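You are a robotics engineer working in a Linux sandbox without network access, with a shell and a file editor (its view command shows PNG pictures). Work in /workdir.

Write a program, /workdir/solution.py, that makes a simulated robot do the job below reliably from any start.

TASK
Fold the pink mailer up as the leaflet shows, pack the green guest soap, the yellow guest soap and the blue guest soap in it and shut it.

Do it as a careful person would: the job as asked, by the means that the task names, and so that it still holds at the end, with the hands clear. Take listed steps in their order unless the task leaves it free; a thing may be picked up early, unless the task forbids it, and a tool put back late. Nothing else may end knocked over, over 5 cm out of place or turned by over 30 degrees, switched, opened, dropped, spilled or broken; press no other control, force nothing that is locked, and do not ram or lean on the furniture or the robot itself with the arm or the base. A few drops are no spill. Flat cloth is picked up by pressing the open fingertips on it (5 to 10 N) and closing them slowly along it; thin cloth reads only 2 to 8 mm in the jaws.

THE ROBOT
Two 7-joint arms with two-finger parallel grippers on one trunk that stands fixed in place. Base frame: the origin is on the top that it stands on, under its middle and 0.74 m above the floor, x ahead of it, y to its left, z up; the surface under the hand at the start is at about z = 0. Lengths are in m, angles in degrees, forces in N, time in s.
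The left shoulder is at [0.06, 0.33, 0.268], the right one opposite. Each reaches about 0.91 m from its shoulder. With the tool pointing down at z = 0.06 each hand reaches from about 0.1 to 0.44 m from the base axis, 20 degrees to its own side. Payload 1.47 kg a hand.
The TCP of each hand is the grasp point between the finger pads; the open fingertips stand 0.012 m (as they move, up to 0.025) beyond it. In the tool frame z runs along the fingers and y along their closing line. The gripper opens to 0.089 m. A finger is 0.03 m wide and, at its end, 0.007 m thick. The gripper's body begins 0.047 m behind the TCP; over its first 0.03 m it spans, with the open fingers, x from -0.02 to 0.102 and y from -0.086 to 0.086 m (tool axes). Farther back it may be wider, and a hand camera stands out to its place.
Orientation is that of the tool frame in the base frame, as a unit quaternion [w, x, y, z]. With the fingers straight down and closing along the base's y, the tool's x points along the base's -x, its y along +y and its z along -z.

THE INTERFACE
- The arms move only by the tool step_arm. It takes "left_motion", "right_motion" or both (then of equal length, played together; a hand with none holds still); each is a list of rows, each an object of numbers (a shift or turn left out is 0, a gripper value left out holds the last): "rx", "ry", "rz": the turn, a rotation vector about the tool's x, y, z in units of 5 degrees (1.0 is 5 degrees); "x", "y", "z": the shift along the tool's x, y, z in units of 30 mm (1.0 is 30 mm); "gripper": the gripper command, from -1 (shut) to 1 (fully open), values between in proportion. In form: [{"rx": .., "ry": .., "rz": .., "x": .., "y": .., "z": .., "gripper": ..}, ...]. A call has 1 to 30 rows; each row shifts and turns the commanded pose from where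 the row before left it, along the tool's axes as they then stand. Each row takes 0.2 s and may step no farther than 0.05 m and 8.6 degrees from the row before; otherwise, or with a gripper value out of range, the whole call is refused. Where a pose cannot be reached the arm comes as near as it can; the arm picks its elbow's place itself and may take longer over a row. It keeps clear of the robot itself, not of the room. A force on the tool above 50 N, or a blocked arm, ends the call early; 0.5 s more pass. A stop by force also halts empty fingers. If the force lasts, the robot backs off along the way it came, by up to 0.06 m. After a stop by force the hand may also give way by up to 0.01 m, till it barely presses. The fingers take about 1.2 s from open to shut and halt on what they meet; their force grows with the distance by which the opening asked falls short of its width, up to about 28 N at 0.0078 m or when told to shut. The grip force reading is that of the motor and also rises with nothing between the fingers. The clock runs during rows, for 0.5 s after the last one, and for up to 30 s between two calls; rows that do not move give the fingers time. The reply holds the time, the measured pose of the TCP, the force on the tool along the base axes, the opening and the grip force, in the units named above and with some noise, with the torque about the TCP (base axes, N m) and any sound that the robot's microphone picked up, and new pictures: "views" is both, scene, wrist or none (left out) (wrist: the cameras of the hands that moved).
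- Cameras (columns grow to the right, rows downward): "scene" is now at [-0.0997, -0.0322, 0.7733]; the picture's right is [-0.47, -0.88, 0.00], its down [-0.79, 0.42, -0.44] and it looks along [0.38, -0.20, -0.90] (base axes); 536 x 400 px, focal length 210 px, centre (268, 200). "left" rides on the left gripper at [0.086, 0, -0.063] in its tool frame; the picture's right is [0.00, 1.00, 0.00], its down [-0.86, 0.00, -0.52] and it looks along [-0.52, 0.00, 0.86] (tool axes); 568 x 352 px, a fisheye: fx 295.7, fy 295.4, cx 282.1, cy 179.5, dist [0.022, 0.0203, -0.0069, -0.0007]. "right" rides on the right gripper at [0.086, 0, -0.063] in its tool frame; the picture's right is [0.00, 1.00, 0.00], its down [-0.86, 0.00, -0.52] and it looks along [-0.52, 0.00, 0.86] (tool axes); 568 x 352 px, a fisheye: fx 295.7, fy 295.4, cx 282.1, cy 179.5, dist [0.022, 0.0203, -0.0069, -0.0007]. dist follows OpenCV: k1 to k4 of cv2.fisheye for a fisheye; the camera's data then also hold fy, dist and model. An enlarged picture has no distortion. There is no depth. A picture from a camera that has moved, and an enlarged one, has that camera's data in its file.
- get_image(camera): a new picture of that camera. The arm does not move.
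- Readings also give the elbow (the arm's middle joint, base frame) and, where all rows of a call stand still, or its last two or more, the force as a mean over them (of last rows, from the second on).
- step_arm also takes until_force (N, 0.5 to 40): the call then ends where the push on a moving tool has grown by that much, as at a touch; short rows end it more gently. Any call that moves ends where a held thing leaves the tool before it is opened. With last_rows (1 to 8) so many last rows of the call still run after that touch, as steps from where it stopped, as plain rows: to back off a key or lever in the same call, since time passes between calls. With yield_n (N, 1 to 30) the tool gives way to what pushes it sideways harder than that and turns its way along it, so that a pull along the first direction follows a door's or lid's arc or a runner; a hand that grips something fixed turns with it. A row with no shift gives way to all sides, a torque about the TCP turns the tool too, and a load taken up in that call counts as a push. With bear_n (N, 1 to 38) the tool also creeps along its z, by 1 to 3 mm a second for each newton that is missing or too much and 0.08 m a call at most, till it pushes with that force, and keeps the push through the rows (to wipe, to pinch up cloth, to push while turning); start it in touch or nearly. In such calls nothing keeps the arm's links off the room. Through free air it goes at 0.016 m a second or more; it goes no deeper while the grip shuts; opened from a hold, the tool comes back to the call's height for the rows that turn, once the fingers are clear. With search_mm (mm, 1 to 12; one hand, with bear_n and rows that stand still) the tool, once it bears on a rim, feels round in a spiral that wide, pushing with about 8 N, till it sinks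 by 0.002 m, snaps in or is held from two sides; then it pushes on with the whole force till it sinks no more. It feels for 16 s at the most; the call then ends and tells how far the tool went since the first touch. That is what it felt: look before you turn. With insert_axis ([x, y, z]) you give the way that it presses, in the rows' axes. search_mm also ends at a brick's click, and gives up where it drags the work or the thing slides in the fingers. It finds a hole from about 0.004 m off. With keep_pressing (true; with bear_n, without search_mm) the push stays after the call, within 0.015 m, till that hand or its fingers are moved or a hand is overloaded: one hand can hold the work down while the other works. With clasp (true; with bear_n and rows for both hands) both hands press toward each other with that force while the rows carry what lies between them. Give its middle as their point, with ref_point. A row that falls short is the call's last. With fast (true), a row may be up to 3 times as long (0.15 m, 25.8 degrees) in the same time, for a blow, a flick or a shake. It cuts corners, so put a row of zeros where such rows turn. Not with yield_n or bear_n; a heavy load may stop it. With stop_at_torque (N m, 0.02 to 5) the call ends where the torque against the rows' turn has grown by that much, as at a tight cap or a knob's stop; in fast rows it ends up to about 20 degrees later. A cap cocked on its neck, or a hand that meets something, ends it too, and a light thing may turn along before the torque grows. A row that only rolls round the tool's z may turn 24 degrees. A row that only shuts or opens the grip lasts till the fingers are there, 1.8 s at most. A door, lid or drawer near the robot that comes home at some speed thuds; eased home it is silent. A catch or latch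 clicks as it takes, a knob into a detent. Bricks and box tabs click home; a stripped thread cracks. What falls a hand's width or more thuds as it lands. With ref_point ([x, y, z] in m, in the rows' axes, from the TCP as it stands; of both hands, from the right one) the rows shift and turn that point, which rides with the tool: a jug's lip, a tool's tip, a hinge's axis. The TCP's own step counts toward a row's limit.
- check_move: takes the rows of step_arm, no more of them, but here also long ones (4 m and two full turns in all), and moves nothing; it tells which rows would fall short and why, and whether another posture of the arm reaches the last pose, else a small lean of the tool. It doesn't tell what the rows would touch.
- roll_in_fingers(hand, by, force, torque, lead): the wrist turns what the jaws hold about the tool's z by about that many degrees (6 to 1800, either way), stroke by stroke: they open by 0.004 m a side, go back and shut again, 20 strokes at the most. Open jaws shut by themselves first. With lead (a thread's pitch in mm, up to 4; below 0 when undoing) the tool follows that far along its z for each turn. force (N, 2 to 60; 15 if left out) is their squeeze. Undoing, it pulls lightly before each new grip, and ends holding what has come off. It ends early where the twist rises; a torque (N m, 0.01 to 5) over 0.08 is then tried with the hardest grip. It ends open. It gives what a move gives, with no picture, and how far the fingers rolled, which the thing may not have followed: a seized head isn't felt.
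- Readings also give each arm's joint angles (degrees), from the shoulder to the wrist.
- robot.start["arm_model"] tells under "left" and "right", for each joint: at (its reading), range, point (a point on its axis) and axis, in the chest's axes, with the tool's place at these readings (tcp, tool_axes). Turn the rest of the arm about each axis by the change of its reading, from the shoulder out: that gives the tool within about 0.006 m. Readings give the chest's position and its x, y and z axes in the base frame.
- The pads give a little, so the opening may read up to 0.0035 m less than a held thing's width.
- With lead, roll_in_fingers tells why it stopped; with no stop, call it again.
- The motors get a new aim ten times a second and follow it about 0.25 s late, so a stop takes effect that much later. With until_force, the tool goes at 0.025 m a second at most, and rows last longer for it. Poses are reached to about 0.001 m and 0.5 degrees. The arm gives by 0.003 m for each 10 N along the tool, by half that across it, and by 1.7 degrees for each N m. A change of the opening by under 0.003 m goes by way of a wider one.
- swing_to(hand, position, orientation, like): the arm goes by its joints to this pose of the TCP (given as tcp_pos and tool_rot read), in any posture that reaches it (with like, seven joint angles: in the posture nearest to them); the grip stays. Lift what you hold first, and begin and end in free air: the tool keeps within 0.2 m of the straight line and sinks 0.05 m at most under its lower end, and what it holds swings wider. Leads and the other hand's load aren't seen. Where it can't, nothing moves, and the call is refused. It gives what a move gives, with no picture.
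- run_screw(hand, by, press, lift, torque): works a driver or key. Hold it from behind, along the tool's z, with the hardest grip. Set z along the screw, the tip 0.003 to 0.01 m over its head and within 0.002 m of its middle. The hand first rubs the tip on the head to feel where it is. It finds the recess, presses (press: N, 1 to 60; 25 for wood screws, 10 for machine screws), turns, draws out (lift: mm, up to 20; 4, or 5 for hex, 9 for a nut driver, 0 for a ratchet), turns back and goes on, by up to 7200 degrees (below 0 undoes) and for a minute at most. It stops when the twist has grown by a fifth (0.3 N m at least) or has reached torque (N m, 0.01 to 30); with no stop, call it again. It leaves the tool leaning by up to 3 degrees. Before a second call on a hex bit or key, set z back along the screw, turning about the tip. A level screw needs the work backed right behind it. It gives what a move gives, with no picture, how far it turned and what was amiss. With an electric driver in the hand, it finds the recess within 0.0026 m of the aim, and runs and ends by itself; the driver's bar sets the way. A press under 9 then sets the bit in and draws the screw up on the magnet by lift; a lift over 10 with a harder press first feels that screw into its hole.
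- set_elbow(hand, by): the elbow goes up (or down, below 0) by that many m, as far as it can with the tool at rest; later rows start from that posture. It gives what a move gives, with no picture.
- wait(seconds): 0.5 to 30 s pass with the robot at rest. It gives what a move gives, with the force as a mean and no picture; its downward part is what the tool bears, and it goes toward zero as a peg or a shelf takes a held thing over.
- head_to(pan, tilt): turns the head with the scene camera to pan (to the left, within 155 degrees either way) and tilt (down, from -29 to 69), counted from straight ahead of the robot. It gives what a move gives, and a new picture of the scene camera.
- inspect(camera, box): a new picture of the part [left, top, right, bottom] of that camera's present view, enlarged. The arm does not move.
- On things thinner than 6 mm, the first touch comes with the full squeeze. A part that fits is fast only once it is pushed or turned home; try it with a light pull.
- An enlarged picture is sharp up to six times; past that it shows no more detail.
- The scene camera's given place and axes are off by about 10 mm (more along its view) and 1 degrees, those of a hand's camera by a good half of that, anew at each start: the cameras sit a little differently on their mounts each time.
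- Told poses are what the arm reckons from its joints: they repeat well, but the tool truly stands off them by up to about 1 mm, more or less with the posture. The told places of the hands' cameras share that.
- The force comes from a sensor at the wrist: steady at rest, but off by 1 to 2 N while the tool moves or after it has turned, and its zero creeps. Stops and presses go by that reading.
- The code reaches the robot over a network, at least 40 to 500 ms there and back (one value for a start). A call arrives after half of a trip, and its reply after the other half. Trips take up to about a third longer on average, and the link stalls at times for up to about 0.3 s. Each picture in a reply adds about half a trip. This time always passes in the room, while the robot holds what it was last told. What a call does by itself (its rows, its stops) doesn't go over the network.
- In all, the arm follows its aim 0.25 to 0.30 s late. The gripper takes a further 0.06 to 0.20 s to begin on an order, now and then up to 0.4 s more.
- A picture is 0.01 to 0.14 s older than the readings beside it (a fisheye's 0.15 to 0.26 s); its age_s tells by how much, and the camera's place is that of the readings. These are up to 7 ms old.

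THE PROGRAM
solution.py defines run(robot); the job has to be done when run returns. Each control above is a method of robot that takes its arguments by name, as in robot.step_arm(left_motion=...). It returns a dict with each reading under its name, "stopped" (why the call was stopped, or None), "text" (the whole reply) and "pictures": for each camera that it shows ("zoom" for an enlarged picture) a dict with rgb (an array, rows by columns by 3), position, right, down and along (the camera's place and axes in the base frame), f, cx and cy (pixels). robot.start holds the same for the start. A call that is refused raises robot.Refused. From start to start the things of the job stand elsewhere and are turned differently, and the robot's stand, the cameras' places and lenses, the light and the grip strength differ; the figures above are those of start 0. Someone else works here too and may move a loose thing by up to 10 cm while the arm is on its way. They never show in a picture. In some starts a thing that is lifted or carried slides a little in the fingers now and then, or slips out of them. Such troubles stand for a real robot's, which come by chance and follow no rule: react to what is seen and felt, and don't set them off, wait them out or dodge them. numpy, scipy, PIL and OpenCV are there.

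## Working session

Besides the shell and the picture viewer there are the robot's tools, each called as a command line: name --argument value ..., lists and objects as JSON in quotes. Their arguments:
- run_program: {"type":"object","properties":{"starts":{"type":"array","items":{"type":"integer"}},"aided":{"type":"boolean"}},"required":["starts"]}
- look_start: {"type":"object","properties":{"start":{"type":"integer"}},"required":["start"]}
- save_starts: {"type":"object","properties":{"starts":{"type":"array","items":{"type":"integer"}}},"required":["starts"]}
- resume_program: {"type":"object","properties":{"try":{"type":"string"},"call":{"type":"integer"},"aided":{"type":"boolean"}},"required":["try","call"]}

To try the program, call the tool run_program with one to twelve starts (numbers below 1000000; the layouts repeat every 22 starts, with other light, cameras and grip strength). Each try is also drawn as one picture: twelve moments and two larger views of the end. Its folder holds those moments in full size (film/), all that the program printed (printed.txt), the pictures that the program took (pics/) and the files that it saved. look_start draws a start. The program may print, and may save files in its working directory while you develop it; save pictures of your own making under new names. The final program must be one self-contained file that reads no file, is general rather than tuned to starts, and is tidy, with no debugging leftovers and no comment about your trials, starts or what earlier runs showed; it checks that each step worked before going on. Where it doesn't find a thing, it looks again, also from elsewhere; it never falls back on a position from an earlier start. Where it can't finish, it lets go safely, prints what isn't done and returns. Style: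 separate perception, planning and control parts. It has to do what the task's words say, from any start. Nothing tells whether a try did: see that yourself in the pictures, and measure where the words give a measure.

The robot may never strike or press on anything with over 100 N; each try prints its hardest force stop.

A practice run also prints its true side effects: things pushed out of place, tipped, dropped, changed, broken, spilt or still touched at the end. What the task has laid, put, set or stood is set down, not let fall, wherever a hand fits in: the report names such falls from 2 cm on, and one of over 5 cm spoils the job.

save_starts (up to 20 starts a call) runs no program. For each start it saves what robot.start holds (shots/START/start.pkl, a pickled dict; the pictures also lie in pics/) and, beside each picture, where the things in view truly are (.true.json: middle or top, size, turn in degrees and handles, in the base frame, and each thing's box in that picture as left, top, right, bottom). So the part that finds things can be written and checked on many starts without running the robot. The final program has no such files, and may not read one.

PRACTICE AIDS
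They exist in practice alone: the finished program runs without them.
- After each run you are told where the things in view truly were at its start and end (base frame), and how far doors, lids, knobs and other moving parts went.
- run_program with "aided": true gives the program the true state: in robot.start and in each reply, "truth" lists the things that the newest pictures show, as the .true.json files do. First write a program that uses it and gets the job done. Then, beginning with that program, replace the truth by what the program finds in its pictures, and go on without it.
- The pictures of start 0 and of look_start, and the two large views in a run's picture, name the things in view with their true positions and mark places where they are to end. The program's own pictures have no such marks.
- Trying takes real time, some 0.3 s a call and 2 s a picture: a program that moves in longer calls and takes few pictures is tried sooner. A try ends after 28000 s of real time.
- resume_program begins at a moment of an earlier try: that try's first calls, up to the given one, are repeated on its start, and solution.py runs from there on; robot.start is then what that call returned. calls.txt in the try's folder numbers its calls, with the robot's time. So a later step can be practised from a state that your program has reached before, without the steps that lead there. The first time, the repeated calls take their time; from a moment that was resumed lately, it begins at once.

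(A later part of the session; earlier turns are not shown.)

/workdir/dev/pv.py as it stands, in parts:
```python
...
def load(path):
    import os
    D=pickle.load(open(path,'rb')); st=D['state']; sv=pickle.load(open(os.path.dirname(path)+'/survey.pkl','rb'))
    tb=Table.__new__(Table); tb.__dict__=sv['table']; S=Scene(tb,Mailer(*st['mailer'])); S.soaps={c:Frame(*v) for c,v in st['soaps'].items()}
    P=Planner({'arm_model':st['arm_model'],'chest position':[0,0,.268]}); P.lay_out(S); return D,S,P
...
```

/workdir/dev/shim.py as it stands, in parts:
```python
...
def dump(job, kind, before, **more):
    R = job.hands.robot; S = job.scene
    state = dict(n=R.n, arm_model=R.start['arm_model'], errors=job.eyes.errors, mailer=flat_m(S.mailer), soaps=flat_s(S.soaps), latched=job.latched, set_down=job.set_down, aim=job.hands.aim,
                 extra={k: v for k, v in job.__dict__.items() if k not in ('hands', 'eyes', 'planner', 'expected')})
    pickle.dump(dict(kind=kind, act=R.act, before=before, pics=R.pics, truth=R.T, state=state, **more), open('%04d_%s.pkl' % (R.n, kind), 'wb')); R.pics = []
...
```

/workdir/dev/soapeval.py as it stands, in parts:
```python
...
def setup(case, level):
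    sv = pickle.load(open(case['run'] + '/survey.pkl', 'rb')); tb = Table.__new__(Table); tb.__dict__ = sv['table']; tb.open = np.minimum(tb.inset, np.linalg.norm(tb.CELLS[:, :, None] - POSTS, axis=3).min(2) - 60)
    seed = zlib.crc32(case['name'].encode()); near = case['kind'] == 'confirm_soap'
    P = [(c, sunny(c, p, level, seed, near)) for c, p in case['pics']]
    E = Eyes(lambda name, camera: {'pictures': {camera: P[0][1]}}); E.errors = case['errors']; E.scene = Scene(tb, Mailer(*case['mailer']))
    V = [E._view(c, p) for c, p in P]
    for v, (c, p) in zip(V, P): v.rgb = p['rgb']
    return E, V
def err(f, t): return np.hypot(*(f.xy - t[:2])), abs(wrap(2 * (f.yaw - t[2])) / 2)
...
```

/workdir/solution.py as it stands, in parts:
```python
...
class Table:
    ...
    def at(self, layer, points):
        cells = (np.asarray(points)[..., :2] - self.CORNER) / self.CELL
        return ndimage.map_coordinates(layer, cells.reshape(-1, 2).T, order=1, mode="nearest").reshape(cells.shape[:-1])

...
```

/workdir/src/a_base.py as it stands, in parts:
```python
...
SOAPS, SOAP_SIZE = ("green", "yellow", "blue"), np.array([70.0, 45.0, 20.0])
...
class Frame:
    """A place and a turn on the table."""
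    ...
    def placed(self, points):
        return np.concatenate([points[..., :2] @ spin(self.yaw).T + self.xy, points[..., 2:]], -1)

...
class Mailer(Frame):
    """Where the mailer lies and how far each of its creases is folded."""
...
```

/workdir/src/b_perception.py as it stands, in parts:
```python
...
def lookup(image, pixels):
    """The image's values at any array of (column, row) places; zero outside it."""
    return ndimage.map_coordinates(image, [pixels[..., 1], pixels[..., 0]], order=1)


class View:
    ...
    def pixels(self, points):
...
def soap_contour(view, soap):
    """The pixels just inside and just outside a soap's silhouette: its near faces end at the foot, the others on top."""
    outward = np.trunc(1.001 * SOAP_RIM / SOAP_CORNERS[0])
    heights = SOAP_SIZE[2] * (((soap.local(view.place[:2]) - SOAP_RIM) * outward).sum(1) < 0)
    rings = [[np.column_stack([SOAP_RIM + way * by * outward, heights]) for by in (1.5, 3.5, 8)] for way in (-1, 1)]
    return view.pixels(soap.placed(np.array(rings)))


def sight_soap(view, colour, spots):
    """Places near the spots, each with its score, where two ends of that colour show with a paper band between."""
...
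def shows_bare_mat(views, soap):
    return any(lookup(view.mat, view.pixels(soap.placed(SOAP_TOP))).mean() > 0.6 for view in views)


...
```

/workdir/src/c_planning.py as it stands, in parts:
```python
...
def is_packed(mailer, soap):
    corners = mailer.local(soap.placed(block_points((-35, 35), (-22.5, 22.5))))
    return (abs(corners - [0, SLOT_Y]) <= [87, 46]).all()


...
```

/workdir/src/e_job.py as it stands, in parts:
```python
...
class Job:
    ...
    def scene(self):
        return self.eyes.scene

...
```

```bash
cd /workdir && grep -n "def is_packed" src/c_planning.py; sed -n '/^SLOTS/,$p' src/c_planning.py
```

```text
339:def is_packed(mailer, soap):
SLOTS, SLOT_Y = (-55, 55, 0), 4             # where the soaps lie in the box
LEANS, STEEP_LEANS = (0, 15, -15, 22, -22, 30, -30), (38, -38, -46, -54, -62)
SKEWS = (0, 15, -15, 33, -33)               # a soap in a tight spot is taken with the hand leaning and askew
LOW_LIFT, HIGH_LIFT = 28, 70                # a soap is carried over the table and over the box's wall

# Spots on opposite edges where a finger of the left hand and one of the right can take the flat blank between them:
# X, Y and the bearing of the push.
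CLASPS = ([((-X, Y, 0), (X, Y, 180)) for X, Y in ((87.5, 223), (135.7, 165), (147, 77), (147, -77))]
          + [((front, -104.5, 90), (end, 250, 270)) for front, end in ((80, 55), (-30, 55), (30, -55), (-80, -55))])
CLASPS = np.array(CLASPS + [spots[::-1] for spots in CLASPS])
BLANK_MIDDLE = np.array([0, 52])
BLANK_CORNERS = np.array([(side * X, Y, 0) for side in NAME for X, Y in (
    (50, -104), (123, -101), (147, -88), (214, -47), (217, 0), (214, 47), (147, 88), (136, 182), (82, 244), (30, 250))])


def sweep(start, end, step):
    return np.linspace(start, end, 1 + max(1, math.ceil(abs(end - start) / step)))


def through(*stages):
    return [values for a, b in zip(stages, stages[1:]) for values in np.linspace(a, b, 9)]


def card_point(folds, panel, X, Y, inward=0):
    """Where a point of the flat blank gets to in the mailer's frame, and the way its panel faces."""
    axes, origin = Mailer(0, 0, 0, folds).panel_frames()[panel]
    return axes @ [X, Y, inward] + origin, axes[:, 2]


def lid_slope(folds):
    return folds["back"] + folds["lid"]


def tuck_slope(folds):
    return lid_slope(folds) + folds["tuck"]


def lid_chord(folds):
    """The slope of the line from the back crease to the end of the tuck."""
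    return bearing(card_point(folds, "tuck", 0, 250)[0][1:] - [51.5, HALF_CARD])


def side_chord(folds, side):
    """The slope of the line from a side flap's root to its end."""
    X, _, z = card_point(folds, ("inner", side), side * 214.2, 0)[0]
    return bearing([side * X - 103.2, z - HALF_CARD])


def side_curl(folds, side):
    return folds["top", side] + folds["inner", side]


def finger_behind(mailer, side, contact, camera, out=0, back=0):
    """The pose in which shut fingertips touch a panel's outer face."""
    point, inward = contact
    pose = mailer.pose(side, *point, camera, out, back)
    outward, axes = -np.append(mailer.way(side * inward[0], inward[1]), inward[2]), tool_axes(pose)
    pose[:3] += outward * (BLADE * abs(outward @ axes[:, 0]) + PAD * abs(outward @ axes[:, 1]))
    return pose


def lid_finger(mailer, side, X, radius, slope, drop=0, lean=0):
    """A fingertip behind the lid, placed by its distance and slope from the back crease."""
    return mailer.pose(side, X, 51.5 + radius * cos(slope), radius * sin(slope) - drop, TO_FRONT, back=lean,
                       at=(BLADE + 1, 0, 0))


def loosen_lid(mailer, side, bearing_pose):
    """From a fingertip that bears on the tuck's end, up by friction and down again: that leaves the end raised."""
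    _, Y, z = mailer.local(bearing_pose[:3])
    radius = Y - 51.5 - BLADE - 1.5
    slopes = [0.5, 1, 2, 3, *sweep(4, 30, 2), 25, 22, 18, 14]
    return ([lid_finger(mailer, side, 0, radius - 2 * (slope / 24) ** 2, slope, -z) for slope in slopes]
            + [lid_finger(mailer, side, 0, 198, 10), lid_finger(mailer, side, 0, 204, 6)])


def raise_lid(mailer, side):
    """From under the raised end of the tuck, up to a right angle and back."""
    def finger(radius, slope):
        drop = np.interp(slope, [2.5, 15, 50, 70], [7, 11, 5, 9])
        return lid_finger(mailer, side, 30, radius, slope, drop, min(22, (slope - 2.5) * 2.5))

    return ([finger(204, 2.5), finger(199, 2.5)] + [finger(194, slope) for slope in sweep(2.5, 95, 3.5)]
            + [finger(195, slope) for slope in sweep(85, 50, 9)] + [finger(212, 50), finger(255, 60)])


def stand_lid(mailer, side, top):
    """Pushes the leaning lid forward to the slope `top`."""
    rest = min(lid_chord(mailer.folds), 85)
    return [shifted(lid_finger(mailer, side, -30, 198.5, rest, 10), mailer.way(0, 9))] + [
        lid_finger(mailer, side, -30, np.interp(slope, [90, 140], [186, 163]), slope) for slope in sweep(rest, top, 5)]


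def trim_lid(mailer, side, slope):
    """Pushes the standing lid to that slope, from behind or from the front."""
    rest = lid_chord(mailer.folds)
    sense = np.sign(slope - rest)
    return [mailer.pose(side, 40, 51.5 + 184 * cos(stage), 184 * sin(stage), TO_FRONT, at=(sense * (BLADE + HALF_CARD), 0, 0))
            for stage in (rest - 5 * sense, *sweep(rest, slope, 1), slope, slope, rest, rest - 3 * sense)]


def overfold_back(mailer, side):
    """Lays the lid forward, slides down its back and bends the back wall itself, which spares the lid's crease."""
    return stand_lid(mailer, side, 140) + [lid_finger(mailer, side, -30, radius, slope, -HALF_CARD) for radius, slope in (
        (140, 138), (120, 137), (100, 136), (82, 134), (65, 131), (48, 128), (48, 134), (48, 140), (48, 146), (48, 150))]


class Edge:
    """The free edge of a flat flap, as the fingers that pry it up meet it."""

    def __init__(self, mailer, side, crease, out, along, length, gap):
        self.upright, self.length = mailer.pose(side, *crease, 0, TO_FRONT, gap=gap), length
        self.depth, self.span = (PAD, 2 * BLADE) if out[0] else (BLADE, gap + 2 * PAD)
        self.out, self.along = (np.append(mailer.way(side * X, Y), 0) for X, Y in (out, along))

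    def pose(self, fold, push, corner=1, below=0, twist=5, roll=0, lean=0):
        """One corner of the fingertips, `push` into the edge and `below` it."""
        aside = self.along * corner * self.span / 2
        pose = self.upright.copy()
        pose[3:6] += [twist * np.cross(self.out, self.along)[2], *(self.out * lean - self.along * roll)[:2]]
        out, up = spin(fold) @ [self.length, -HALF_CARD] + spin(-lean) @ [0, -below] + [-push, HALF_CARD]
        turned = tool_axes(pose) @ tool_axes(self.upright).T
        pose[:3] += self.out * out + aside + [0, 0, up] - turned @ (aside - self.out * self.depth)
        return pose

    def pry(self, push, harder, top, rise=7):
        """One corner lifts the edge by friction; the other stays low, takes it over and carries it up."""
        first, roll = (math.degrees(math.asin(ratio)) for ratio in (rise / self.length, (rise - 0.5) / self.span))
        path = [self.pose(first * k, push + harder * min(1, 2 * k), roll=roll * k) for k in np.linspace(0.1, 1, 7)]
        push += harder
        path += [self.pose(first, push, twist=twist, roll=roll) for twist in (2, 0)]
        return path + [self.pose(first + (top - first) * k, push * np.interp(k, [0.4, 1], [1, 0.6]), -1, rise - 0.5, -3,
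                                 roll * max(0, 1 - 2 * k), 8 * min(1, 2.5 * k)) for k in np.linspace(0, 1, 16) ** 1.15]

    def follow(self, folds, pushes):
        """Goes with the raised edge; near the top the hand leans away from the lid."""
        return [self.pose(fold, push, -1, 8, 0, np.interp(fold, [60, 85], [0, 18]), np.interp(fold, [60, 85], [8, 0]))
                for fold, push in np.broadcast(folds, pushes)]


def front_edge(mailer, side):
    return Edge(mailer, side, (74, -51.5), (0, -1), (1, 0), 53, 28)


def side_edge(mailer, side):
    return Edge(mailer, side, (103.2, 29), (1, 0), (0, 1), 111, 0)


def front_finger(mailer, side, fold, clear, X=70):
    below = np.interp(fold, [60, 90], [18, 8])
    _, Y, z = card_point({"front": fold}, "front", 0, -104.5 + below * (fold >= 90), -HALF_CARD)[0]
    return mailer.pose(side, X, Y - BLADE - clear, max(2.5, z - below * (fold < 90)), TO_FRONT)


def fold_front(mailer, side, top, X=70):
    rest = min(mailer.folds["front"], 75)
    return [front_finger(mailer, side, rest, 8, X)] + [front_finger(mailer, side, fold, -2, X) for fold in sweep(rest, top, 6)]


def leave_front(mailer, side, top):
    return [front_finger(mailer, side, fold, 0) for fold in sweep(top - 8, 70, 12)] + [
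        at_height(front_finger(mailer, side, 70, 0), 75)]


def ear_finger(mailer, side, wall, fold, clear=0, radius=36, camera=TO_FRONT, out=0, back=0):
    ear, sense = (wall + " ear", RIGHT), PANELS[wall][2][1]
    Y = sense * (51.5 + np.interp(fold, [70, 130], [22, 15 if wall == "back" else 8]))
    contact = card_point({wall: 87, ear: fold}, ear, 100 + radius, Y, -HALF_CARD - clear)
    return finger_behind(mailer, side, contact, camera, out, back)


def fold_back_ear(mailer, side):
    """The way in and the way out. A first stroke from under the wing brings the ear to where a finger fits behind it."""
    def slanted(fold, clear=0):
        return ear_finger(mailer, side, "back", fold, clear, 42, 210, 38, 8)

    def upright(fold, clear=0):
        return ear_finger(mailer, side, "back", fold, clear, np.interp(fold, [35, 90], [50, 36]),
                          back=np.interp(fold, [35, 158], [-25, -30]))

    first = [drawn_back(slanted(-12, 6), 50), slanted(-12, 6), *map(slanted, sweep(-4, 64, 8)), slanted(64, 8)]
    round_it = [mailer.pose(side, 178, -3, 24, 200, 8, 6), mailer.pose(side, 168, -5, 35, 260, -3, -9)]
    return (first + round_it + [upright(32, 7), *map(upright, sweep(32, 172, 7))],
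            [*map(upright, sweep(160, 100, 12)), upright(92, 12), mailer.pose(side, 125, -15, 90, TO_FRONT, back=-20)])


def fold_front_ear(mailer, side):
    def finger(fold, clear=0):
        return ear_finger(mailer, side, "front", fold, clear, back=np.interp(fold, [30, 70, 110, 150], [0, -12, -12, 0]))

    return ([at_height(finger(-20, 8), 90), finger(-20, 8), *map(finger, sweep(-10, 172, 7))],
            [*map(finger, sweep(160, 100, 12)), finger(92, 12), mailer.pose(side, 115, -35, 90, TO_FRONT)])


def side_grip(mailer, side, X, z, gap):
    """Fingers astride a side; the hand leans if the plug on its back would not pass the top of the standing lid."""
    overhang = 39 - card_point(mailer.folds, "tuck", 0, 250)[0][1]
    return mailer.pose(side, X, -24, z, TO_FRONT, back=-np.clip(0.6 * overhang, 0, 8), gap=gap)


def roll_side(mailer, side):
    """Shut fingers roll the side flap over the ears and open on top of it; the inner one hooks its end down.

    An open finger gives way to a push on its back, so the fingers stay shut for as long as they push sideways.
    """
    outer, top, inner = (("outer", RIGHT), ("top", RIGHT), ("inner", RIGHT))
    rest, bent = mailer.folds["outer", side], max(side_curl(mailer.folds, side), 0)

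    def finger(fold, bend, clear=0):
        X, _, z = card_point({outer: fold, top: bend / 2, inner: bend / 2}, inner, 214.2, 0, -HALF_CARD)[0]
        slope = max(90, fold + bend)
        return side_grip(mailer, side, X + clear + PAD - 10 * cos(slope), max(2, z - 10 * sin(slope)), 0)

    return ([finger(rest, bent, 20)] + [finger(fold, bent) for fold in sweep(rest, 90, 5)]
            + [finger(90, bend) for bend in sweep(bent, 88, 8)]
            + [side_grip(mailer, side, 63.5 + 18.5 * gap / 54, 62, gap) for gap in sweep(0, 54, 4.5)]
            + [side_grip(mailer, side, 82, z, 54) for z in (62, 62, 62, 58, 54, 48, 42)])


def roll_curled_side(mailer, side):
    """A flap that has sprung back curled is stood up by the outer finger, and the inner one steps over its end."""
    def fingers(fold, gap=72, out=0):
        return mailer.pose(side, 104.7 + 53 * cos(fold), -24, max(2, 48 * sin(fold)), TO_FRONT, out,
                           gap=gap, at=(0, -gap / 2, 0))

    return ([fingers(fold) for fold in sweep(min(mailer.folds["outer", side], 80) - 18, 90, 5)]
            + [fingers(90, gap, 10) for gap in sweep(72, 50, 4.5)] + [fingers(90, 50)])


def pinch_side(mailer, side):
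    """Goes down astride the rolled flap and shuts on it, which stands the inner wall upright."""
    return [side_grip(mailer, side, *values) for values in (
        (86.5, 41, 54), (86.5, 40, 38), (86.5, 12, 38), (92, 12, 38), (92, 12, 26), (96, 12, 26), (96, 12, 18),
        (100, 12, 18), (100, 12, 3))]


def pinch_side_low(mailer, side):
    """Where the tab sticks on the bottom, a lower pinch has more leverage."""
    return [side_grip(mailer, side, *values) for values in (
        (98, 12, 26), (98, 6, 26), (99, 7, 0), *[(100, 9, 0)] * 20, (100, 9, 16), (100, 12, 16), (100, 12, 3))]


def tuck_grip(mailer, side, X, gap, above=0, depth=25, **folds):
    folds = {**mailer.folds, **folds}
    _, Y, z = card_point(folds, "tuck", 0, 204.3 + depth + above)[0]
    return mailer.pose(side, X, Y, z, TO_MIDDLE, back=90 - tuck_slope(folds), gap=gap)


def tuck_finger(side, mailer, clear):
    """A finger that hangs past the edge of the raised tuck."""
    _, Y, z = card_point(mailer.folds, "tuck", 0, 223)[0]
    thickness = np.interp(z, [7, 11], [PAD, 13.4])
    return mailer.pose(side, 87.5 + thickness + clear, Y + 7 * sin(tuck_slope(mailer.folds)), max(0, z - 26), TO_FRONT)


def edge_finger(spot, camera, lean, mailer, clear):
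    """A finger on the table, flat against the blank's edge and leaning along it."""
    edge = Frame(*mailer.point(*spot[:2])[:2], mailer.yaw + spot[2])
    return edge.pose(RIGHT, -PAD - clear, -12 * np.sign(lean), BLADE * abs(sin(lean)), camera, back=lean)


def dig_risk(side, path):
    """Above zero where a fingertip that bears on the table would rub away from its arm's base, and so dig in."""
    path = np.array(path)[:, :2]
    steps, arms = np.diff(path, axis=0), path[1:] - BASE[side]
    return max(min(50 - abs(wrap(bearing(step) - bearing(arm))), (400 - np.linalg.norm(arm)) / 4)
               for step, arm in zip(steps, arms))


def finger_path(finger, stages):
    path = [finger(stage, 8) for stage in stages]
    return [drawn_back(path[0], 150), *path, drawn_back(path[-1], 150)]


def slide(mailer, start, goal):
    """The mailer at stages along its way from one place to another."""
    stages = 5 + int(abs(wrap(goal.yaw - start.yaw)) / 6)
    return [mailer.moved(start.toward(goal, part)) for part in np.linspace(0, 1, stages)]


def fold_wing(mailer, side):
    def finger(fold, clear=0):
        wing = ("wing", RIGHT)
        contact = card_point({**mailer.folds, wing: fold}, wing, 129, 170.5, -HALF_CARD - clear)
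        return finger_behind(mailer, side, contact, TO_FRONT, np.interp(fold, [90, 140], [15, 0]),
                             np.interp(fold, [20, 80], [0, -15]))

    return ([finger(-8, 8), *map(finger, sweep(0, 163, 7))],
            [*map(finger, sweep(151, 91, 12)), finger(80, 12), shifted(finger(80, 12), z=60)])


def fold_tuck(mailer, side):
    """A fingertip on the bent tuck's edge takes it round, and lets it come back."""
    def finger(more, tuck):
        _, Y, z = card_point({**mailer.folds, "lid": mailer.folds["lid"] + more, "tuck": tuck}, "tuck", 0, 250, -HALF_CARD)[0]
        return mailer.pose(side, -25, Y, z, TO_FRONT, back=-15)

    path = [finger(*folds) for folds in through((0, mailer.folds["tuck"]), (3, 55), (5, 100), (0, 60))]
< truncated lines 300-383 >
...xes = points.swapaxes(0, 1), axes.swapaxes(0, 1)
        links = np.array([upper, elbow + 50 * axes[3], elbow - 50 * axes[3], *np.linspace(elbow, wrist, 5)[1:-1],
                          wrist + 30 * axes[5], wrist - 30 * axes[5], hand])[..., :2]
        room = [(links - self.low).min(2), (self.high - links).min(2), np.linalg.norm(links, axis=2) - 15,
                215 - side * links[..., 1]]
        return np.minimum(np.min(room, (0, 1)) - 50, 4 * arm.play(joints))

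    def way_in(self, side, pose):
        """From a gate on the arm's own side, where it can swing freely, round its base to above a pose."""
        base = BASE[side]
        radius, heading = np.linalg.norm(pose[:2] - base), bearing(pose[:2] - base)
        twist, gate = wrap(pose[3] - heading), 10 * side
        stages = np.linspace([280, gate, CRUISE, gate + np.clip(twist, -140, 140), 0, 0, pose[6]],
                             [radius, heading, max(CRUISE, pose[2]), heading + twist, *pose[4:]],
                             2 + int(abs(gate - heading) / 12))
        return [np.array([*(base + spin(heading)[:, 0] * radius), *rest]) for radius, heading, *rest in stages]

    def rehearse(self, side, path):
        """The best posture at the gate for the way in, along a path and out again."""
        trip = self.way_in(side, path[0]) + path + self.way_in(side, path[-1])[::-1]
        return self.best_posture(side, sampled(trip, 45, 15))

    def best_posture(self, side, poses):
        """The least leeway on the way through some poses, and the posture at the first that leaves most of it."""
        arm = self.arms[side]
        first, reached = arm.postures(poses[0], SWIVELS)
        joints, least = first.copy(), np.where(reached, 30.0, -100)
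        for pose in poses:
            going = least > -40
            if going.any():
                joints[going], reached = arm.follow(joints[going], pose)
                least[going] = np.where(reached, np.minimum(least[going], self.leeway(side, joints[going])), -100)
        least[1:] = np.minimum(least[1:], least[:-1] + 5)           # a swing may end a little short of its swivel
        best = np.argmax(least - 0.1 * abs(SWIVELS - 20))
        return least[best], first[best]

    def is_free(self, side, path, margin=4):
        points = np.vstack([hand_points(pose) for pose in sampled(self.way_in(side, path[0]) + path, 40, 20)])
        room = min(self.scene.room_around(points, BERTH).min(), self.scene.to_soaps(points).min())
        return room > margin and self.rehearse(side, path)[0] > 0

    def turning_places(self):
        """Places in the middle of the table by way of which the flat blank can be turned round."""
        x = min(self.scene.table.high[0] - 75, 250)
        return [Frame(*([x - back, y] - spin(yaw) @ BLANK_MIDDLE), yaw)
                for back in (0, 40, 80) for y in (0, -70, 70) for yaw in range(0, 360, 10)]

    def likely_clasps(self, start, goal):
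        """The clasps that, by a rough test, have room all the way from one place to another."""
        scene, table = self.scene, self.scene.table
        stages = [start.toward(goal, part) for part in np.linspace(0, 1, 7)]
        corners = np.array([stage.placed(BLANK_CORNERS) for stage in stages])
        room = np.minimum(table.at(table.to_thing, corners), scene.to_soaps(corners)).min(1)
        if room.min() < min(10, room[0] - 1):
            return []
        tips = np.stack([stage.placed(CLASPS * [1, 1, 0]) for stage in stages], 2)
        arms = tips[..., :2] - POSTS[1:, None]
        reach, across = np.linalg.norm(arms, axis=-1), (tips[:, 0] - tips[:, 1])[:, None]
        apart = (arms[..., 0] * across[..., 1] - arms[..., 1] * across[..., 0]) / reach
        beyond = (arms * across[..., :2]).sum(-1) / reach * [[-1], [1]]
        good = ((reach > 105) & (reach < 580) & (arms[..., 0] > 0.15 * reach) & (np.maximum(apart, beyond) > 110)
                & (scene.room_around(tips + [0, 0, 80]) > 30))
        return CLASPS[good.all((1, 2))]

    def leans(self, side, spot, stages):
        """The leans at which a finger at that spot keeps its wrist off the arm's base and spares the table's edge."""
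        for lean in (0, 12, -12, 22, -22, 32, -32):
            path = [edge_finger(spot, 90, lean, stage, 8) for stage in stages]
            if (all(np.linalg.norm(drawn_back(pose, 300)[:2] - BASE[side]) > 240 for pose in path)
                    and self.scene.table.spares_edge(path)):
                yield lean

    def clasping_fingers(self, spots, stages):
        """A finger of each hand that can stay at its spot on the blank's edge through those stages, or None."""
        leans, fingers = [list(self.leans(side, spot, stages)) for side, spot in zip(NAME, spots)], {}
        for side, spot, choice in zip(NAME, spots, leans if all(leans) else ()):
            for lean, camera in itertools.product(choice, (90 * side, -90 * side)):
                fingers[side] = functools.partial(edge_finger, spot, camera, lean)
                if self.is_free(side, finger_path(fingers[side], stages)):
                    break
            else:
                return None
        return fingers or None

    def next_slide(self, station):
        """The stages and the two fingers of the first in the shortest series of slides to a station."""
        mailer, count = self.scene.mailer, itertools.count()
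        if lid_chord(mailer.folds) > 8:
            return slide(mailer, mailer, station), {side: functools.partial(tuck_finger, side) for side in NAME}

        def slides_from(start, cost, first):
            for goal in unreached:
                if abs(wrap(goal.yaw - start.yaw)) < 85:
                    left = (goal is not station) * (0.5 + goal.off(station, 400) / 400)
                    heapq.heappush(queue, (cost + left, next(count), cost + 1, start, goal, first))

        queue, unreached = [], [station, *self.turning_places()]
        slides_from(mailer, 0, None)
        while queue:
            *_, cost, start, goal, first = heapq.heappop(queue)
            for spots in self.likely_clasps(start, goal) if goal in unreached else ():
                stages = slide(mailer, start, goal)
                fingers = self.clasping_fingers(spots, stages)
                if fingers:
                    if goal is station:
                        return first or (stages, fingers)
                    unreached.remove(goal)
                    slides_from(goal, cost, first or (stages, fingers))
                    break
        raise Trouble("there is no room to slide the blank")

    def in_the_way(self, soap, margin=25):
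        """Whether a soap lies where the unfolded mailer will be or pass."""
        mailer, points = self.scene.mailer, soap.placed(block_points((-35, 35), (-22.5, 22.5), (0, 0)))
        places = [self.stations[name] for name in ("lid", "front", LEFT, RIGHT)]
        if abs(wrap(mailer.yaw - AHEAD.yaw)) > 85:
            places += self.turning_places()[:36:2]
        if lid_slope(mailer.folds) < 30:
            places += slide(mailer, mailer, self.stations["flat"])
        return Mailer(0, 0, 0).distance(np.vstack([place.local(points) for place in places])).min() < margin

    def _passes(self, colour, grasp, stages, gap):
        """Whether hand and soap keep clear through the stages, each a place of the soap and its lift."""
        scene = self.scene
        hand = np.vstack([hand_points(grasp.pose(soap, lift, gap)) for soap, lift in stages])
        load = [soap.placed(block_points((-35, 35), (-22.5, 22.5), (lift, lift + 20))) for soap, lift in stages if lift > 9]
        points = np.vstack([hand, *load])
        near = points[(np.linalg.norm(points[:, :2] - scene.mailer.xy, axis=1) < 280) & (points[:, 2] < 210)]
        return (min(scene.room_around(points).min(), scene.room_around(hand, BERTH).min()) > 8
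                and scene.to_soaps(points, colour).min() > 2
                and (scene.mailer.distance(near) > np.where(near[:, 2] > 20, 11, 2.5)).all())

    def nearer_side(self, place):
        return min(NAME, key=lambda side: np.linalg.norm(place.xy - BASE[side]))

    def can_carry(self, side, path, margin):
        """Whether an arm has that much leeway on a path, and passes the other arm as it stands by."""
        trip = self.way_in(side, path[0]) + path
        hand = np.array([drawn_back(pose, distance)[:3] for pose in trip for distance in (70, 170, 270)])
        apart = np.linalg.norm(hand[:, None] - self.standing_by[-side], axis=2).min()
        return (apart > 212 or side * path[0][1] < 0) and self.rehearse(side, path)[0] > margin

    def grasps(self, colour, soap, quarters, leans, skews=(0,)):
        """The grasps that have room at a soap: the plainest first, and last those that have failed."""
        sides = [self.nearer_side(soap)] + [-self.nearer_side(soap)] * (abs(soap.xy[1]) < 260).item()
        choices = [Grasp(*kind) for kind in itertools.product(sides, quarters, leans, skews)]
        choices.sort(key=lambda grasp: (self.failures.count((colour, grasp.kind)), sides.index(grasp.side),
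                                        abs(grasp.lean) + 2 * abs(grasp.skew), grasp.width))
        for grasp in (grasp for grasp in choices if grasp.span + 9 < WIDE):
            for grasp.open in (grasp.open, grasp.span + 9):
                if self._passes(colour, grasp, [(grasp.squared(soap), lift) for lift in (0, 9)], grasp.open):
                    if self.can_carry(grasp.side, [grasp.pose(grasp.squared(soap), 0, grasp.open)], 4):
                        yield grasp
                    break

    def route(self, colour, grasp, ending):
        """A short, low and clear way for a soap round the arm's base and on through the stages of `ending`, or None."""
        soap, base = grasp.squared(self.scene.soaps[colour]), BASE[grasp.side]

        def polar(place, lift):
            heading = bearing(place.xy - base)
            return np.array([np.linalg.norm(place.xy - base), heading, wrap(place.yaw + 90 * grasp.quarter - heading), lift])

        def stage(node):
            radius, heading, twist, lift = origin + cell * node
            return Frame(*(base + spin(heading)[:, 0] * radius), heading + twist - 90 * grasp.quarter), lift

        def is_clear(node):
            return self._passes(colour, grasp, [stage(node)], grasp.width)

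        origin, cell = polar(soap, LOW_LIFT), np.array([20, 4, 15, HIGH_LIFT - LOW_LIFT])
        goal, steps = np.round((polar(*ending[0]) - origin) / cell), np.array(list(itertools.product((-1, 0, 1), repeat=4)))
        queue, seen = [(0, 0, [(0, 0, 0, 0)])], set()
        while queue and len(seen) < 1500:
            _, cost, nodes = heapq.heappop(queue)
            last = nodes[-1]
            if last in seen or cost and is_clear(last) and not is_clear(np.mean(nodes[-2:], 0)):
                continue
            seen.add(last)
            if cost and not is_clear(last):
                continue
            if (last == goal).all():
                stages = [(soap, 0), (soap, LOW_LIFT), *map(stage, nodes[1:-1]), *ending]
                path = [grasp.pose(place, lift, grasp.tight) for place, lift in stages]
                return path if self.can_carry(grasp.side, path, 0) else None
            for node in last + steps[last[3] + steps[:, 3] >= 0]:
                spent = cost + np.linalg.norm(node - last) + 0.3 * node[3] ** 2
                heapq.heappush(queue, (spent + 3 * np.linalg.norm(node - goal), spent, nodes + [tuple(node)]))
        return None

    def packing(self, colour):
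        """A grasp and a path that take a soap to a free place in the box, or None."""
        mailer, soaps = self.scene.mailer, self.scene.soaps
        others = [mailer.local(soap.xy)[0] for name, soap in soaps.items() if name != colour and is_packed(mailer, soap)]
        slot = max(SLOTS, key=lambda X: min([abs(X - other) for other in others] + [45]))
        for grasp in self.grasps(colour, soaps[colour], (0, 2), (15,)):
            ending = [(Frame(*mailer.point(X, Y)[:2], mailer.yaw - 90 - 90 * grasp.quarter), lift)
                      for X, Y, lift in ((140 * grasp.side, -20, HIGH_LIFT), (slot, -10, HIGH_LIFT),
                                         (slot, SLOT_Y - 2, HIGH_LIFT), (slot, SLOT_Y, 3))]
            path = self.route(colour, grasp, ending)
            if path:
                return grasp, path
        return None

    def is_handy(self, colour, spot):
        """Whether a soap at that spot lies off the card and is easy to take."""
        return self.scene.mailer.distance(spot.point(0, 0)[None]) > 45 and any(self.grasps(colour, spot, range(4), LEANS[:3]))

    def is_parked(self, colour, spot):
        """Whether a soap at that spot is out of the mailer's way and can be packed from there."""
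        outward = abs(wrap(spot.yaw - bearing(spot.xy - BASE[self.nearer_side(spot)]))) < 91
        return not self.in_the_way(spot, 37) and any(self.grasps(colour, spot, [0 if outward else 2], [15]))

    def spots(self, colour, grasp, is_wanted):
        """Free spots of the wanted kind where a grasp can leave a soap, the nearest first."""
        scene, table, soap, base = self.scene, self.scene.table, grasp.squared(self.scene.soaps[colour]), BASE[grasp.side]
        spots = [(Frame(*(base + spin(heading)[:, 0] * radius), heading + twist), twist)
                 for radius in (180, 210, 250, 290, 330, 370) for heading in range(-100, 101, 5)
                 for twist in range(-180, 180, 45 if radius > 240 else 180)]
        spots.sort(key=lambda entry: entry[0].off(soap, 100) if is_wanted == self.is_handy
                   else entry[0].off(soap, 10) + 120 * abs(sin(entry[1])))
        for spot, _ in spots:
            if (table.at(table.inset, spot.xy) > 42 and table.at(table.to_thing, spot.xy) > 65
                    and spot.off(soap, 35) > 30 and scene.to_soaps(spot.point(0, 0), colour) > 50
                    and np.linalg.norm(drawn_back(grasp.pose(spot, 0, 0), 250)[:2] - base) > 235
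                    and self._passes(colour, grasp, [(spot, 0)], grasp.span + 12) and is_wanted(colour, spot)
                    and self.can_carry(grasp.side, [grasp.pose(spot, 0, grasp.open)], 4)):
                yield spot

    def parking(self, colour):
        """A grasp and a path that set a soap aside, or that first get it out of a tight spot; else None."""
        soap = self.scene.soaps[colour]
        tasks = [(self.is_parked, LEANS, [0]), (self.is_parked if self.is_handy(colour, soap) else self.is_handy,
                                                LEANS + STEEP_LEANS, SKEWS)]
        for is_wanted, leans, skews in tasks:
            for grasp in self.grasps(colour, soap, range(4), leans, skews):
                for spot in itertools.islice(self.spots(colour, grasp, is_wanted), 0, 15, 3):
                    path = self.route(colour, grasp, [(spot, LOW_LIFT), (spot, 0)])
                    if path:
                        return grasp, path
        return None
```

```bash
cd /workdir && cat dev/soapeval.py; cat dev/soapshow.py; cat dev/soapset.py
```

```text
"""python3 dev/soapeval.py LEVEL [stride] [filter]: LEVEL 0 = as taken, else the mat's green in a made-up sun patch."""
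import sys, os, zlib
exec(open('/workdir/dev/pv.py').read().replace('/workdir/src/', os.environ.get('SRC', '/workdir/src/')))
def sunny(c, p, level, seed, whole=False):
    p = pic(p)
    if not level: return p
    v = View(c, p); m = v.mat > 0.5; rgb = p['rgb'].astype(np.float32); rng = np.random.default_rng(seed)
    if m.sum() < 500: return p
    gain = max(1, min(level / np.percentile(rgb[..., 1][m], 70), 235 / np.percentile(rgb[..., 1][m], 99), 2.2))
    if whole: w = np.ones(m.shape, np.float32)
    else:
        edge, slope = rng.uniform(120, 330), rng.uniform(-0.3, 0.3)
        g = np.stack(np.meshgrid(np.arange(-300, 700, 2.), np.arange(-1000, 1000, 2.)), -1).reshape(-1, 2); g = g[g[:, 0] < edge + slope * g[:, 1]]
        px = np.int32(v.pixels(np.c_[g, np.zeros(len(g))])); ok = (px >= 0).all(1) & (px < m.shape[::-1]).all(1)
        w = np.zeros(m.shape, np.float32); w[px[ok, 1], px[ok, 0]] = 1; w = cv2.GaussianBlur(cv2.dilate(w, np.ones((5, 5))), (0, 0), 7)
    p['rgb'] = np.uint8(np.clip(rgb * (1 + (gain * np.array([1.03, 1, 0.97]) - 1) * w[..., None]), 0, 255)); return p
def setup(case, level):
    sv = pickle.load(open(case['run'] + '/survey.pkl', 'rb')); tb = Table.__new__(Table); tb.__dict__ = sv['table']; tb.open = np.minimum(tb.inset, np.linalg.norm(tb.CELLS[:, :, None] - POSTS, axis=3).min(2) - 60)
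    seed = zlib.crc32(case['name'].encode()); near = case['kind'] == 'confirm_soap'
    P = [(c, sunny(c, p, level, seed, near)) for c, p in case['pics']]
    E = Eyes(lambda name, camera: {'pictures': {camera: P[0][1]}}); E.errors = case['errors']; E.scene = Scene(tb, Mailer(*case['mailer']))
    V = [E._view(c, p) for c, p in P]
    for v, (c, p) in zip(V, P): v.rgb = p['rgb']
    return E, V
def err(f, t): return np.hypot(*(f.xy - t[:2])), abs(wrap(2 * (f.yaw - t[2])) / 2)
if __name__ == '__main__':
    level = int(sys.argv[1]); stride = int(sys.argv[2]) if len(sys.argv) > 2 else 1; filt = sys.argv[3] if len(sys.argv) > 3 else ''
    SC = {'true': [], 'box': [], 'false': []}; _ms = match_soaps
    def match_soaps(S):
        for c, seen in S.items():
            t = case['truth'][c]; own = [v for v, f in seen if err(f, t)[0] < 25]
            if own and max(own) > LEAST_LIKENESS: SC['box' if is_packed(Mailer(*case['mailer']), Frame(*t)) else 'true'].append((round(float(max(own)), 2), case['name'][4:], c[0]))
            SC['false'] += [(round(float(v), 2), case['name'][4:], c[0], f.xy.round().astype(int).tolist()) for v, f in best_by_place(seen) if min(err(f, u)[0] for u in case['truth'].values()) > 40]
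        return _ms(S)
    R = {}; t0 = time.time(); bad = []
    cases = [c for c in pickle.load(open('/tmp/soapset.pkl', 'rb')) if re.search(filt, c['name'] + ' ' + c['kind'])][::stride]
    for case in cases:
        E, V = setup(case, level); T = case['truth']
        if case['kind'] == 'confirm_soap':
            cam_, colour = case['args']; t = T[colour]
            if np.hypot(*(np.array(case['before'][colour][:2]) - t[:2])) > 20: continue
            E.scene.soaps = {colour: Frame(t[0] + 5, t[1] - 5, t[2] + 5)}
            try: E.confirm_soap(cam_, colour)
            except Trouble: pass
            T = {colour: t}
        else: E.find_soaps(V)
        for c, t in T.items():
            f = E.scene.soaps.get(c); e = err(f, t) if f else (np.inf, np.inf); what = 'ok'
            if not f: what = 'missed'
            elif e[0] > 25: what = 'swapped' if min(err(f, u)[0] for u in T.values()) < 25 else 'FALSE'
            elif e[0] + .6 * e[1] > (5 if len(V) == 1 else 14): what = 'rough'
            R.setdefault(case['kind'], []).append((what, *e))
            if what != 'ok': bad.append('%s %s %s %s %s->%s' % (case['name'], case['kind'][:4], c[0], what, np.round(t).astype(int).tolist(), f and np.r_[f.xy, f.yaw].round().astype(int).tolist()))
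    from collections import Counter
    print('\n'.join(bad[:int(os.environ.get('N', 12))]))
    for k, v in R.items():
        e = np.array([x[1:] for x in v if x[0] in ('ok', 'rough')]).reshape(-1, 2)
        print(level, k, dict(Counter(x[0] for x in v)), *(['mm', np.percentile(e[:, 0], [50, 95, 100]).round(1), 'deg', np.percentile(e[:, 1], [50, 95, 100]).round(1)] if len(e) else []))
    print('true', sorted(SC['true'])[:5], '\nbox', sorted(SC['box'])[:5], '\nfalse', len(SC['false']), sorted(SC['false'])[::-1][:8])
    print('%.1f s a case' % ((time.time() - t0) / len(cases)))
"""python3 dev/soapshow.py LEVEL:name:colour ...  -> /tmp/a.png: crops round the true soap (cyan) and what was found (red)."""
import sys; A = sys.argv[1:]; __name__ = 'x'
exec(open('/workdir/dev/soapeval.py').read())
C = pickle.load(open('/tmp/soapset.pkl', 'rb')); tiles = []; RECT = np.array([(35, 22, 20.), (35, -22, 20), (-35, -22, 20), (-35, 22, 20)])
for a in A:
    level, name, col = a.split(':'); case = next(c for c in C if re.search(name, c['name'])); E, V = setup(case, int(level))
    col = next(c for c in SOAPS if c[0] == col); T = Frame(*case['truth'][col])
    if len(V) == 1:
        E.scene.soaps = {col: Frame(*(T.xy + [5, -5]), T.yaw + 5)}
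        try: E.confirm_soap(case['args'][0], col)
        except Trouble: pass
    else: E.find_soaps(V)
    f = E.scene.soaps.get(col)
    size = lambda v: cv2.contourArea(np.float32(np.clip(v.pixels(T.placed(RECT)), 0, v.mat.shape[::-1])))
    v = max(V, key=size); px = v.pixels(T.placed(RECT)); c = px.mean(0); h = np.ptp(px, axis=0).max() * 1.05; k = 90 / h
    M = np.array([[k, 0, 90 - k * c[0]], [0, k, 90 - k * c[1]]]); ims = []
    for im in (v.rgb, np.uint8(255 * np.dstack([v.wrapper[col], v.glare * .5, v.paper])), np.uint8(255 * np.dstack([v.pink, v.mat, v.other]))):
        im = cv2.warpAffine(im, M, (180, 180))
        for s, colr in ((T, (0, 255, 255)), (f, (255, 0, 0))):
            if s and not ims: cv2.polylines(im, [np.int32(v.pixels(s.placed(RECT)) * k + M[:, 2])], True, colr)
        ims.append(im)
    cv2.putText(ims[0], name[-12:], (2, 12), 0, 0.45, (255, 0, 255)); tiles.append(np.hstack(ims))
while len(tiles) % 3: tiles.append(tiles[0] * 0)
cv2.imwrite('/tmp/a.png', np.vstack([np.hstack(tiles[i:i + 3]) for i in range(0, len(tiles), 3)])[..., ::-1])
"""Builds /tmp/soapset.pkl: cases of (name, kind, pictures, errors, table, truth, guess, mailer)."""
import sys, os; sys.path.insert(0, '/workdir/dev')
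exec(open('/workdir/dev/pv.py').read())
cases = []
for d in sorted(glob.glob('/workdir/runs/09[78]_*')) + sorted(glob.glob('/workdir/runs/113_*')):
    sv = pickle.load(open(d + '/survey.pkl', 'rb')); P = sorted(glob.glob(d + '/0*.pkl')); name = os.path.basename(d)
    if not P: continue
    errors = pickle.load(open(P[0], 'rb'))['state']['errors']
    flat = lambda S: {c: (*f.xy, f.yaw) for c, f in S.items()}
    known = truth_soaps(sv['truth'])
    pics = [(c, p) for c, p in sv['pics'][1:-1] if c != 'scene'] + sv['pics'][-1:]
    cases.append(dict(name=name + ' survey', kind='survey', pics=pics, errors=errors, run=d, truth=flat(known), mailer=sv['blank']))
    last = None; since = 0
    for f in P:
        D = pickle.load(open(f, 'rb'))
        if D['kind'] == 'confirm': continue
        known.update(truth_soaps(D['truth'])); M = D['state']['mailer']
        if D['kind'] == 'look':
            if M[3]['wing', 1] > 20 or M[3]['wing', -1] > 20: continue
            key = np.round(np.array([known[c].xy for c in SOAPS]) / 8); since += 1
            if last is not None and abs(key - last).max() < 2 and since < 9: continue
            last = key; since = 0; pics = D['pics'][:2] + D['pics'][3:]
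        else: pics = D['pics']
        cases.append(dict(name=name + ' ' + os.path.basename(f)[:4], kind=D['kind'], pics=pics, errors=errors, run=d, truth=flat(known), mailer=M,
                          args=D['args'], before=D['before'][1]))
pickle.dump(cases, open('/tmp/soapset.pkl', 'wb'))
from collections import Counter; print(Counter(c['kind'] for c in cases))
```

```bash
cd /workdir && sed -n 336,392p src/c_planning.py; sed -n '/def set_down/,$p' src/d_control.py | head -40; sed -n '/def holds/,/^$/p' src/d_control.py
```

```text
    return [finger(mailer.folds["lid"], 10), *map(finger, sweep(mailer.folds["lid"], slope - mailer.folds["back"], 2.5))]


def is_packed(mailer, soap):
    corners = mailer.local(soap.placed(block_points((-35, 35), (-22.5, 22.5))))
    return (abs(corners - [0, SLOT_Y]) <= [87, 46]).all()


class Grasp:
    """One hand's hold on a soap: `quarter` turns from along it, and a lean toward the hand's camera.

    Fingers that come down with a skew turn the soap square to themselves as they shut.
    """

    def __init__(self, side, quarter, lean, skew):
        self.kind = self.side, self.quarter, self.lean, self.skew = side, quarter, lean, skew
        self.width = SOAP_SIZE[1 - quarter % 2]
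        self.span = self.width * cos(skew) + SOAP_SIZE[quarter % 2] * abs(sin(skew))
        self.open, self.tight = min(WIDE, self.span + 21), self.width - 8

    def squared(self, soap):
        return Frame(*soap.xy, soap.yaw + self.skew)

    def pose(self, soap, lift, gap):
        along = Frame(*soap.xy, soap.yaw + 90 * self.quarter)
        ahead = np.sign(self.lean) * np.interp(abs(self.lean), [15, 45], [8, -4])
        return along.pose(RIGHT, ahead, 0, lift + 9 + BLADE * abs(sin(self.lean)), TO_END, self.lean, gap=gap)


class Planner:
    """Chooses places, grasps and postures that keep the arms clear of the room and of the things."""

    def __init__(self, start):
        self.arms = {side: Arm(start["arm_model"][NAME[side]], np.array(start["chest position"])) for side in NAME}
        self.low, self.high = np.array([-260.0, -425]), np.array([590.0, 425])
        self.scene, self.lead, self.stations, self.failures, self.standing_by = None, LEFT, {}, [], {}
        for side, arm in self.arms.items():
            points = arm.forward(self.best_posture(side, [AHEAD.pose(side, *STANDBY)])[1][None])[0][0]
            self.standing_by[side] = np.linspace(points[:-1], points[1:], 8).reshape(-1, 3)

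    def lay_out(self, scene):
        """Sets where the mailer lies for each stage. The lead hand is the one with more of the table beside it."""
        table, self.scene = scene.table, scene
        self.low[1], self.high[1] = min(-440, table.low[1] - 38), max(440, table.high[1] + 38)
        self.lead = LEFT if table.high[1] > -table.low[1] else RIGHT
        aside, edge = -self.lead, table.high[0]
        flat = min(100, table.free_ahead(-5 * aside, 45) - 298, table.free_ahead(10 * aside, 90) - 260)
        if edge < flat + 265:
            flat = max(flat, edge - 175)
        self.stations["flat"] = Frame(flat, 10 * aside, AHEAD.yaw)
        for name, x, y, from_edge, lane, half_width, from_things in (
                ("lid", 205, 100, 70, 100, 120, 188), ("front", 255, 15, 40, 15, 120, 95),
                (-self.lead, 275, 90, 32, -75, 45, 104), (self.lead, 275, -55, 25, 110, 45, 104),
                ("shut", 275, 130, 25, 130, 110, 80)):
            x = min(x, edge - from_edge, table.free_ahead(lane * aside, half_width) - from_things)
            self.stations[name] = Frame(x, y * aside, AHEAD.yaw)

    def set_down(self, side, path, widest):
        """Carries a soap along a path and lowers it gently at the end."""
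        if not self.holds(side, widest):
            raise Trouble("the fingers did not close on the soap")
        self.move({side: path[:-1]}, 16, alarms=0)
        self.settle(side)
        self.move({side: shifted(path[-1], z=8)}, 8, alarms=0)
        self.move({side: shifted(path[-1], z=-0.5)}, 1)

    def rise(self, side, height=CRUISE):
        """Lets go of any card and takes the hand straight up."""
        if self.aim[side][2] < height - 15:
            if self.aim[side][6] < 25 and self.gap(side) > 0.8:
                self.grip(side, max(30, self.gap(side) + 15))
            self.move({side: [shifted(self.aim[side], z=z) for z in (4, 8, 14)] + [at_height(self.aim[side], height)]})
    def holds(self, side, widest):
        return self.aim[side][6] + 4 < self.gap(side) < widest + 4
```

```bash
cd /workdir && cat > dev/soapfeat.py <<'EOF'
"""python3 dev/soapfeat.py LEVEL stride offset -> /tmp/feat_LEVEL.pkl: features of all sightings."""
import sys; A = sys.argv[1:]; __name__ = 'x'
exec(open('/workdir/dev/soapeval.py').read())
level, stride = int(A[0]), int(A[1]); LEAST_LIKENESS = 0.3; out = []
for case in pickle.load(open('/tmp/soapset.pkl', 'rb'))[int(A[2])::stride]:
    if case['kind'] == 'confirm_soap': continue
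    E, V = setup(case, level); tb = E.scene.table
    for c in SOAPS:
        t = case['truth'][c]; inbox = is_packed(Mailer(*case['mailer']), Frame(*t))
        for k, v in enumerate(V):
            for val, f in sight_soap(v, c, tb.CELLS[tb.open > 8]):
                if tb.at(tb.open, f.xy) < 8 or shows_bare_mat(V, f): continue
                top = v.pixels(f.placed(SOAP_TOP)); ring = soap_contour(v, f); w = v.wrapper[c]; own = np.minimum(w + v.paper, 1)
                if not lookup(np.ones_like(w), ring[1, 1]).all(): continue
                e = err(f, t); kind = ('box' if inbox else 'true') if e[0] < 12 and e[1] < 12 else 'off' if e[0] < 40 else 'swap' if min(err(f, u)[0] for u in case['truth'].values()) < 40 else 'false'
                out.append(dict(name=case['name'], c=c, view=k, kind=kind, val=val, e=e, ends=lookup(w, top[:2]).mean(1), paper=lookup(v.paper, top[2]).mean(), endpaper=lookup(v.paper, top[:2]).mean(), midw=lookup(w, top[2]).mean(),
                    own=lookup(own, ring).mean((1, 2)), other=lookup(v.other, ring).mean((1, 2)), glare=lookup(v.glare, top[:2]).mean(), xy=f.xy))
pickle.dump(out, open('/tmp/feat_%d.pkl' % level, 'wb')); print(len(out))
EOF
export OMP_NUM_THREADS=1; (time python3 dev/soapfeat.py 0 2 0) 2>&1 | tail -4 & (python3 dev/soapfeat.py 190 3 1) 2>&1 | tail -3; wait
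```

```text
real	3m54.440s
user	3m49.193s
sys	0m1.467s
791
```

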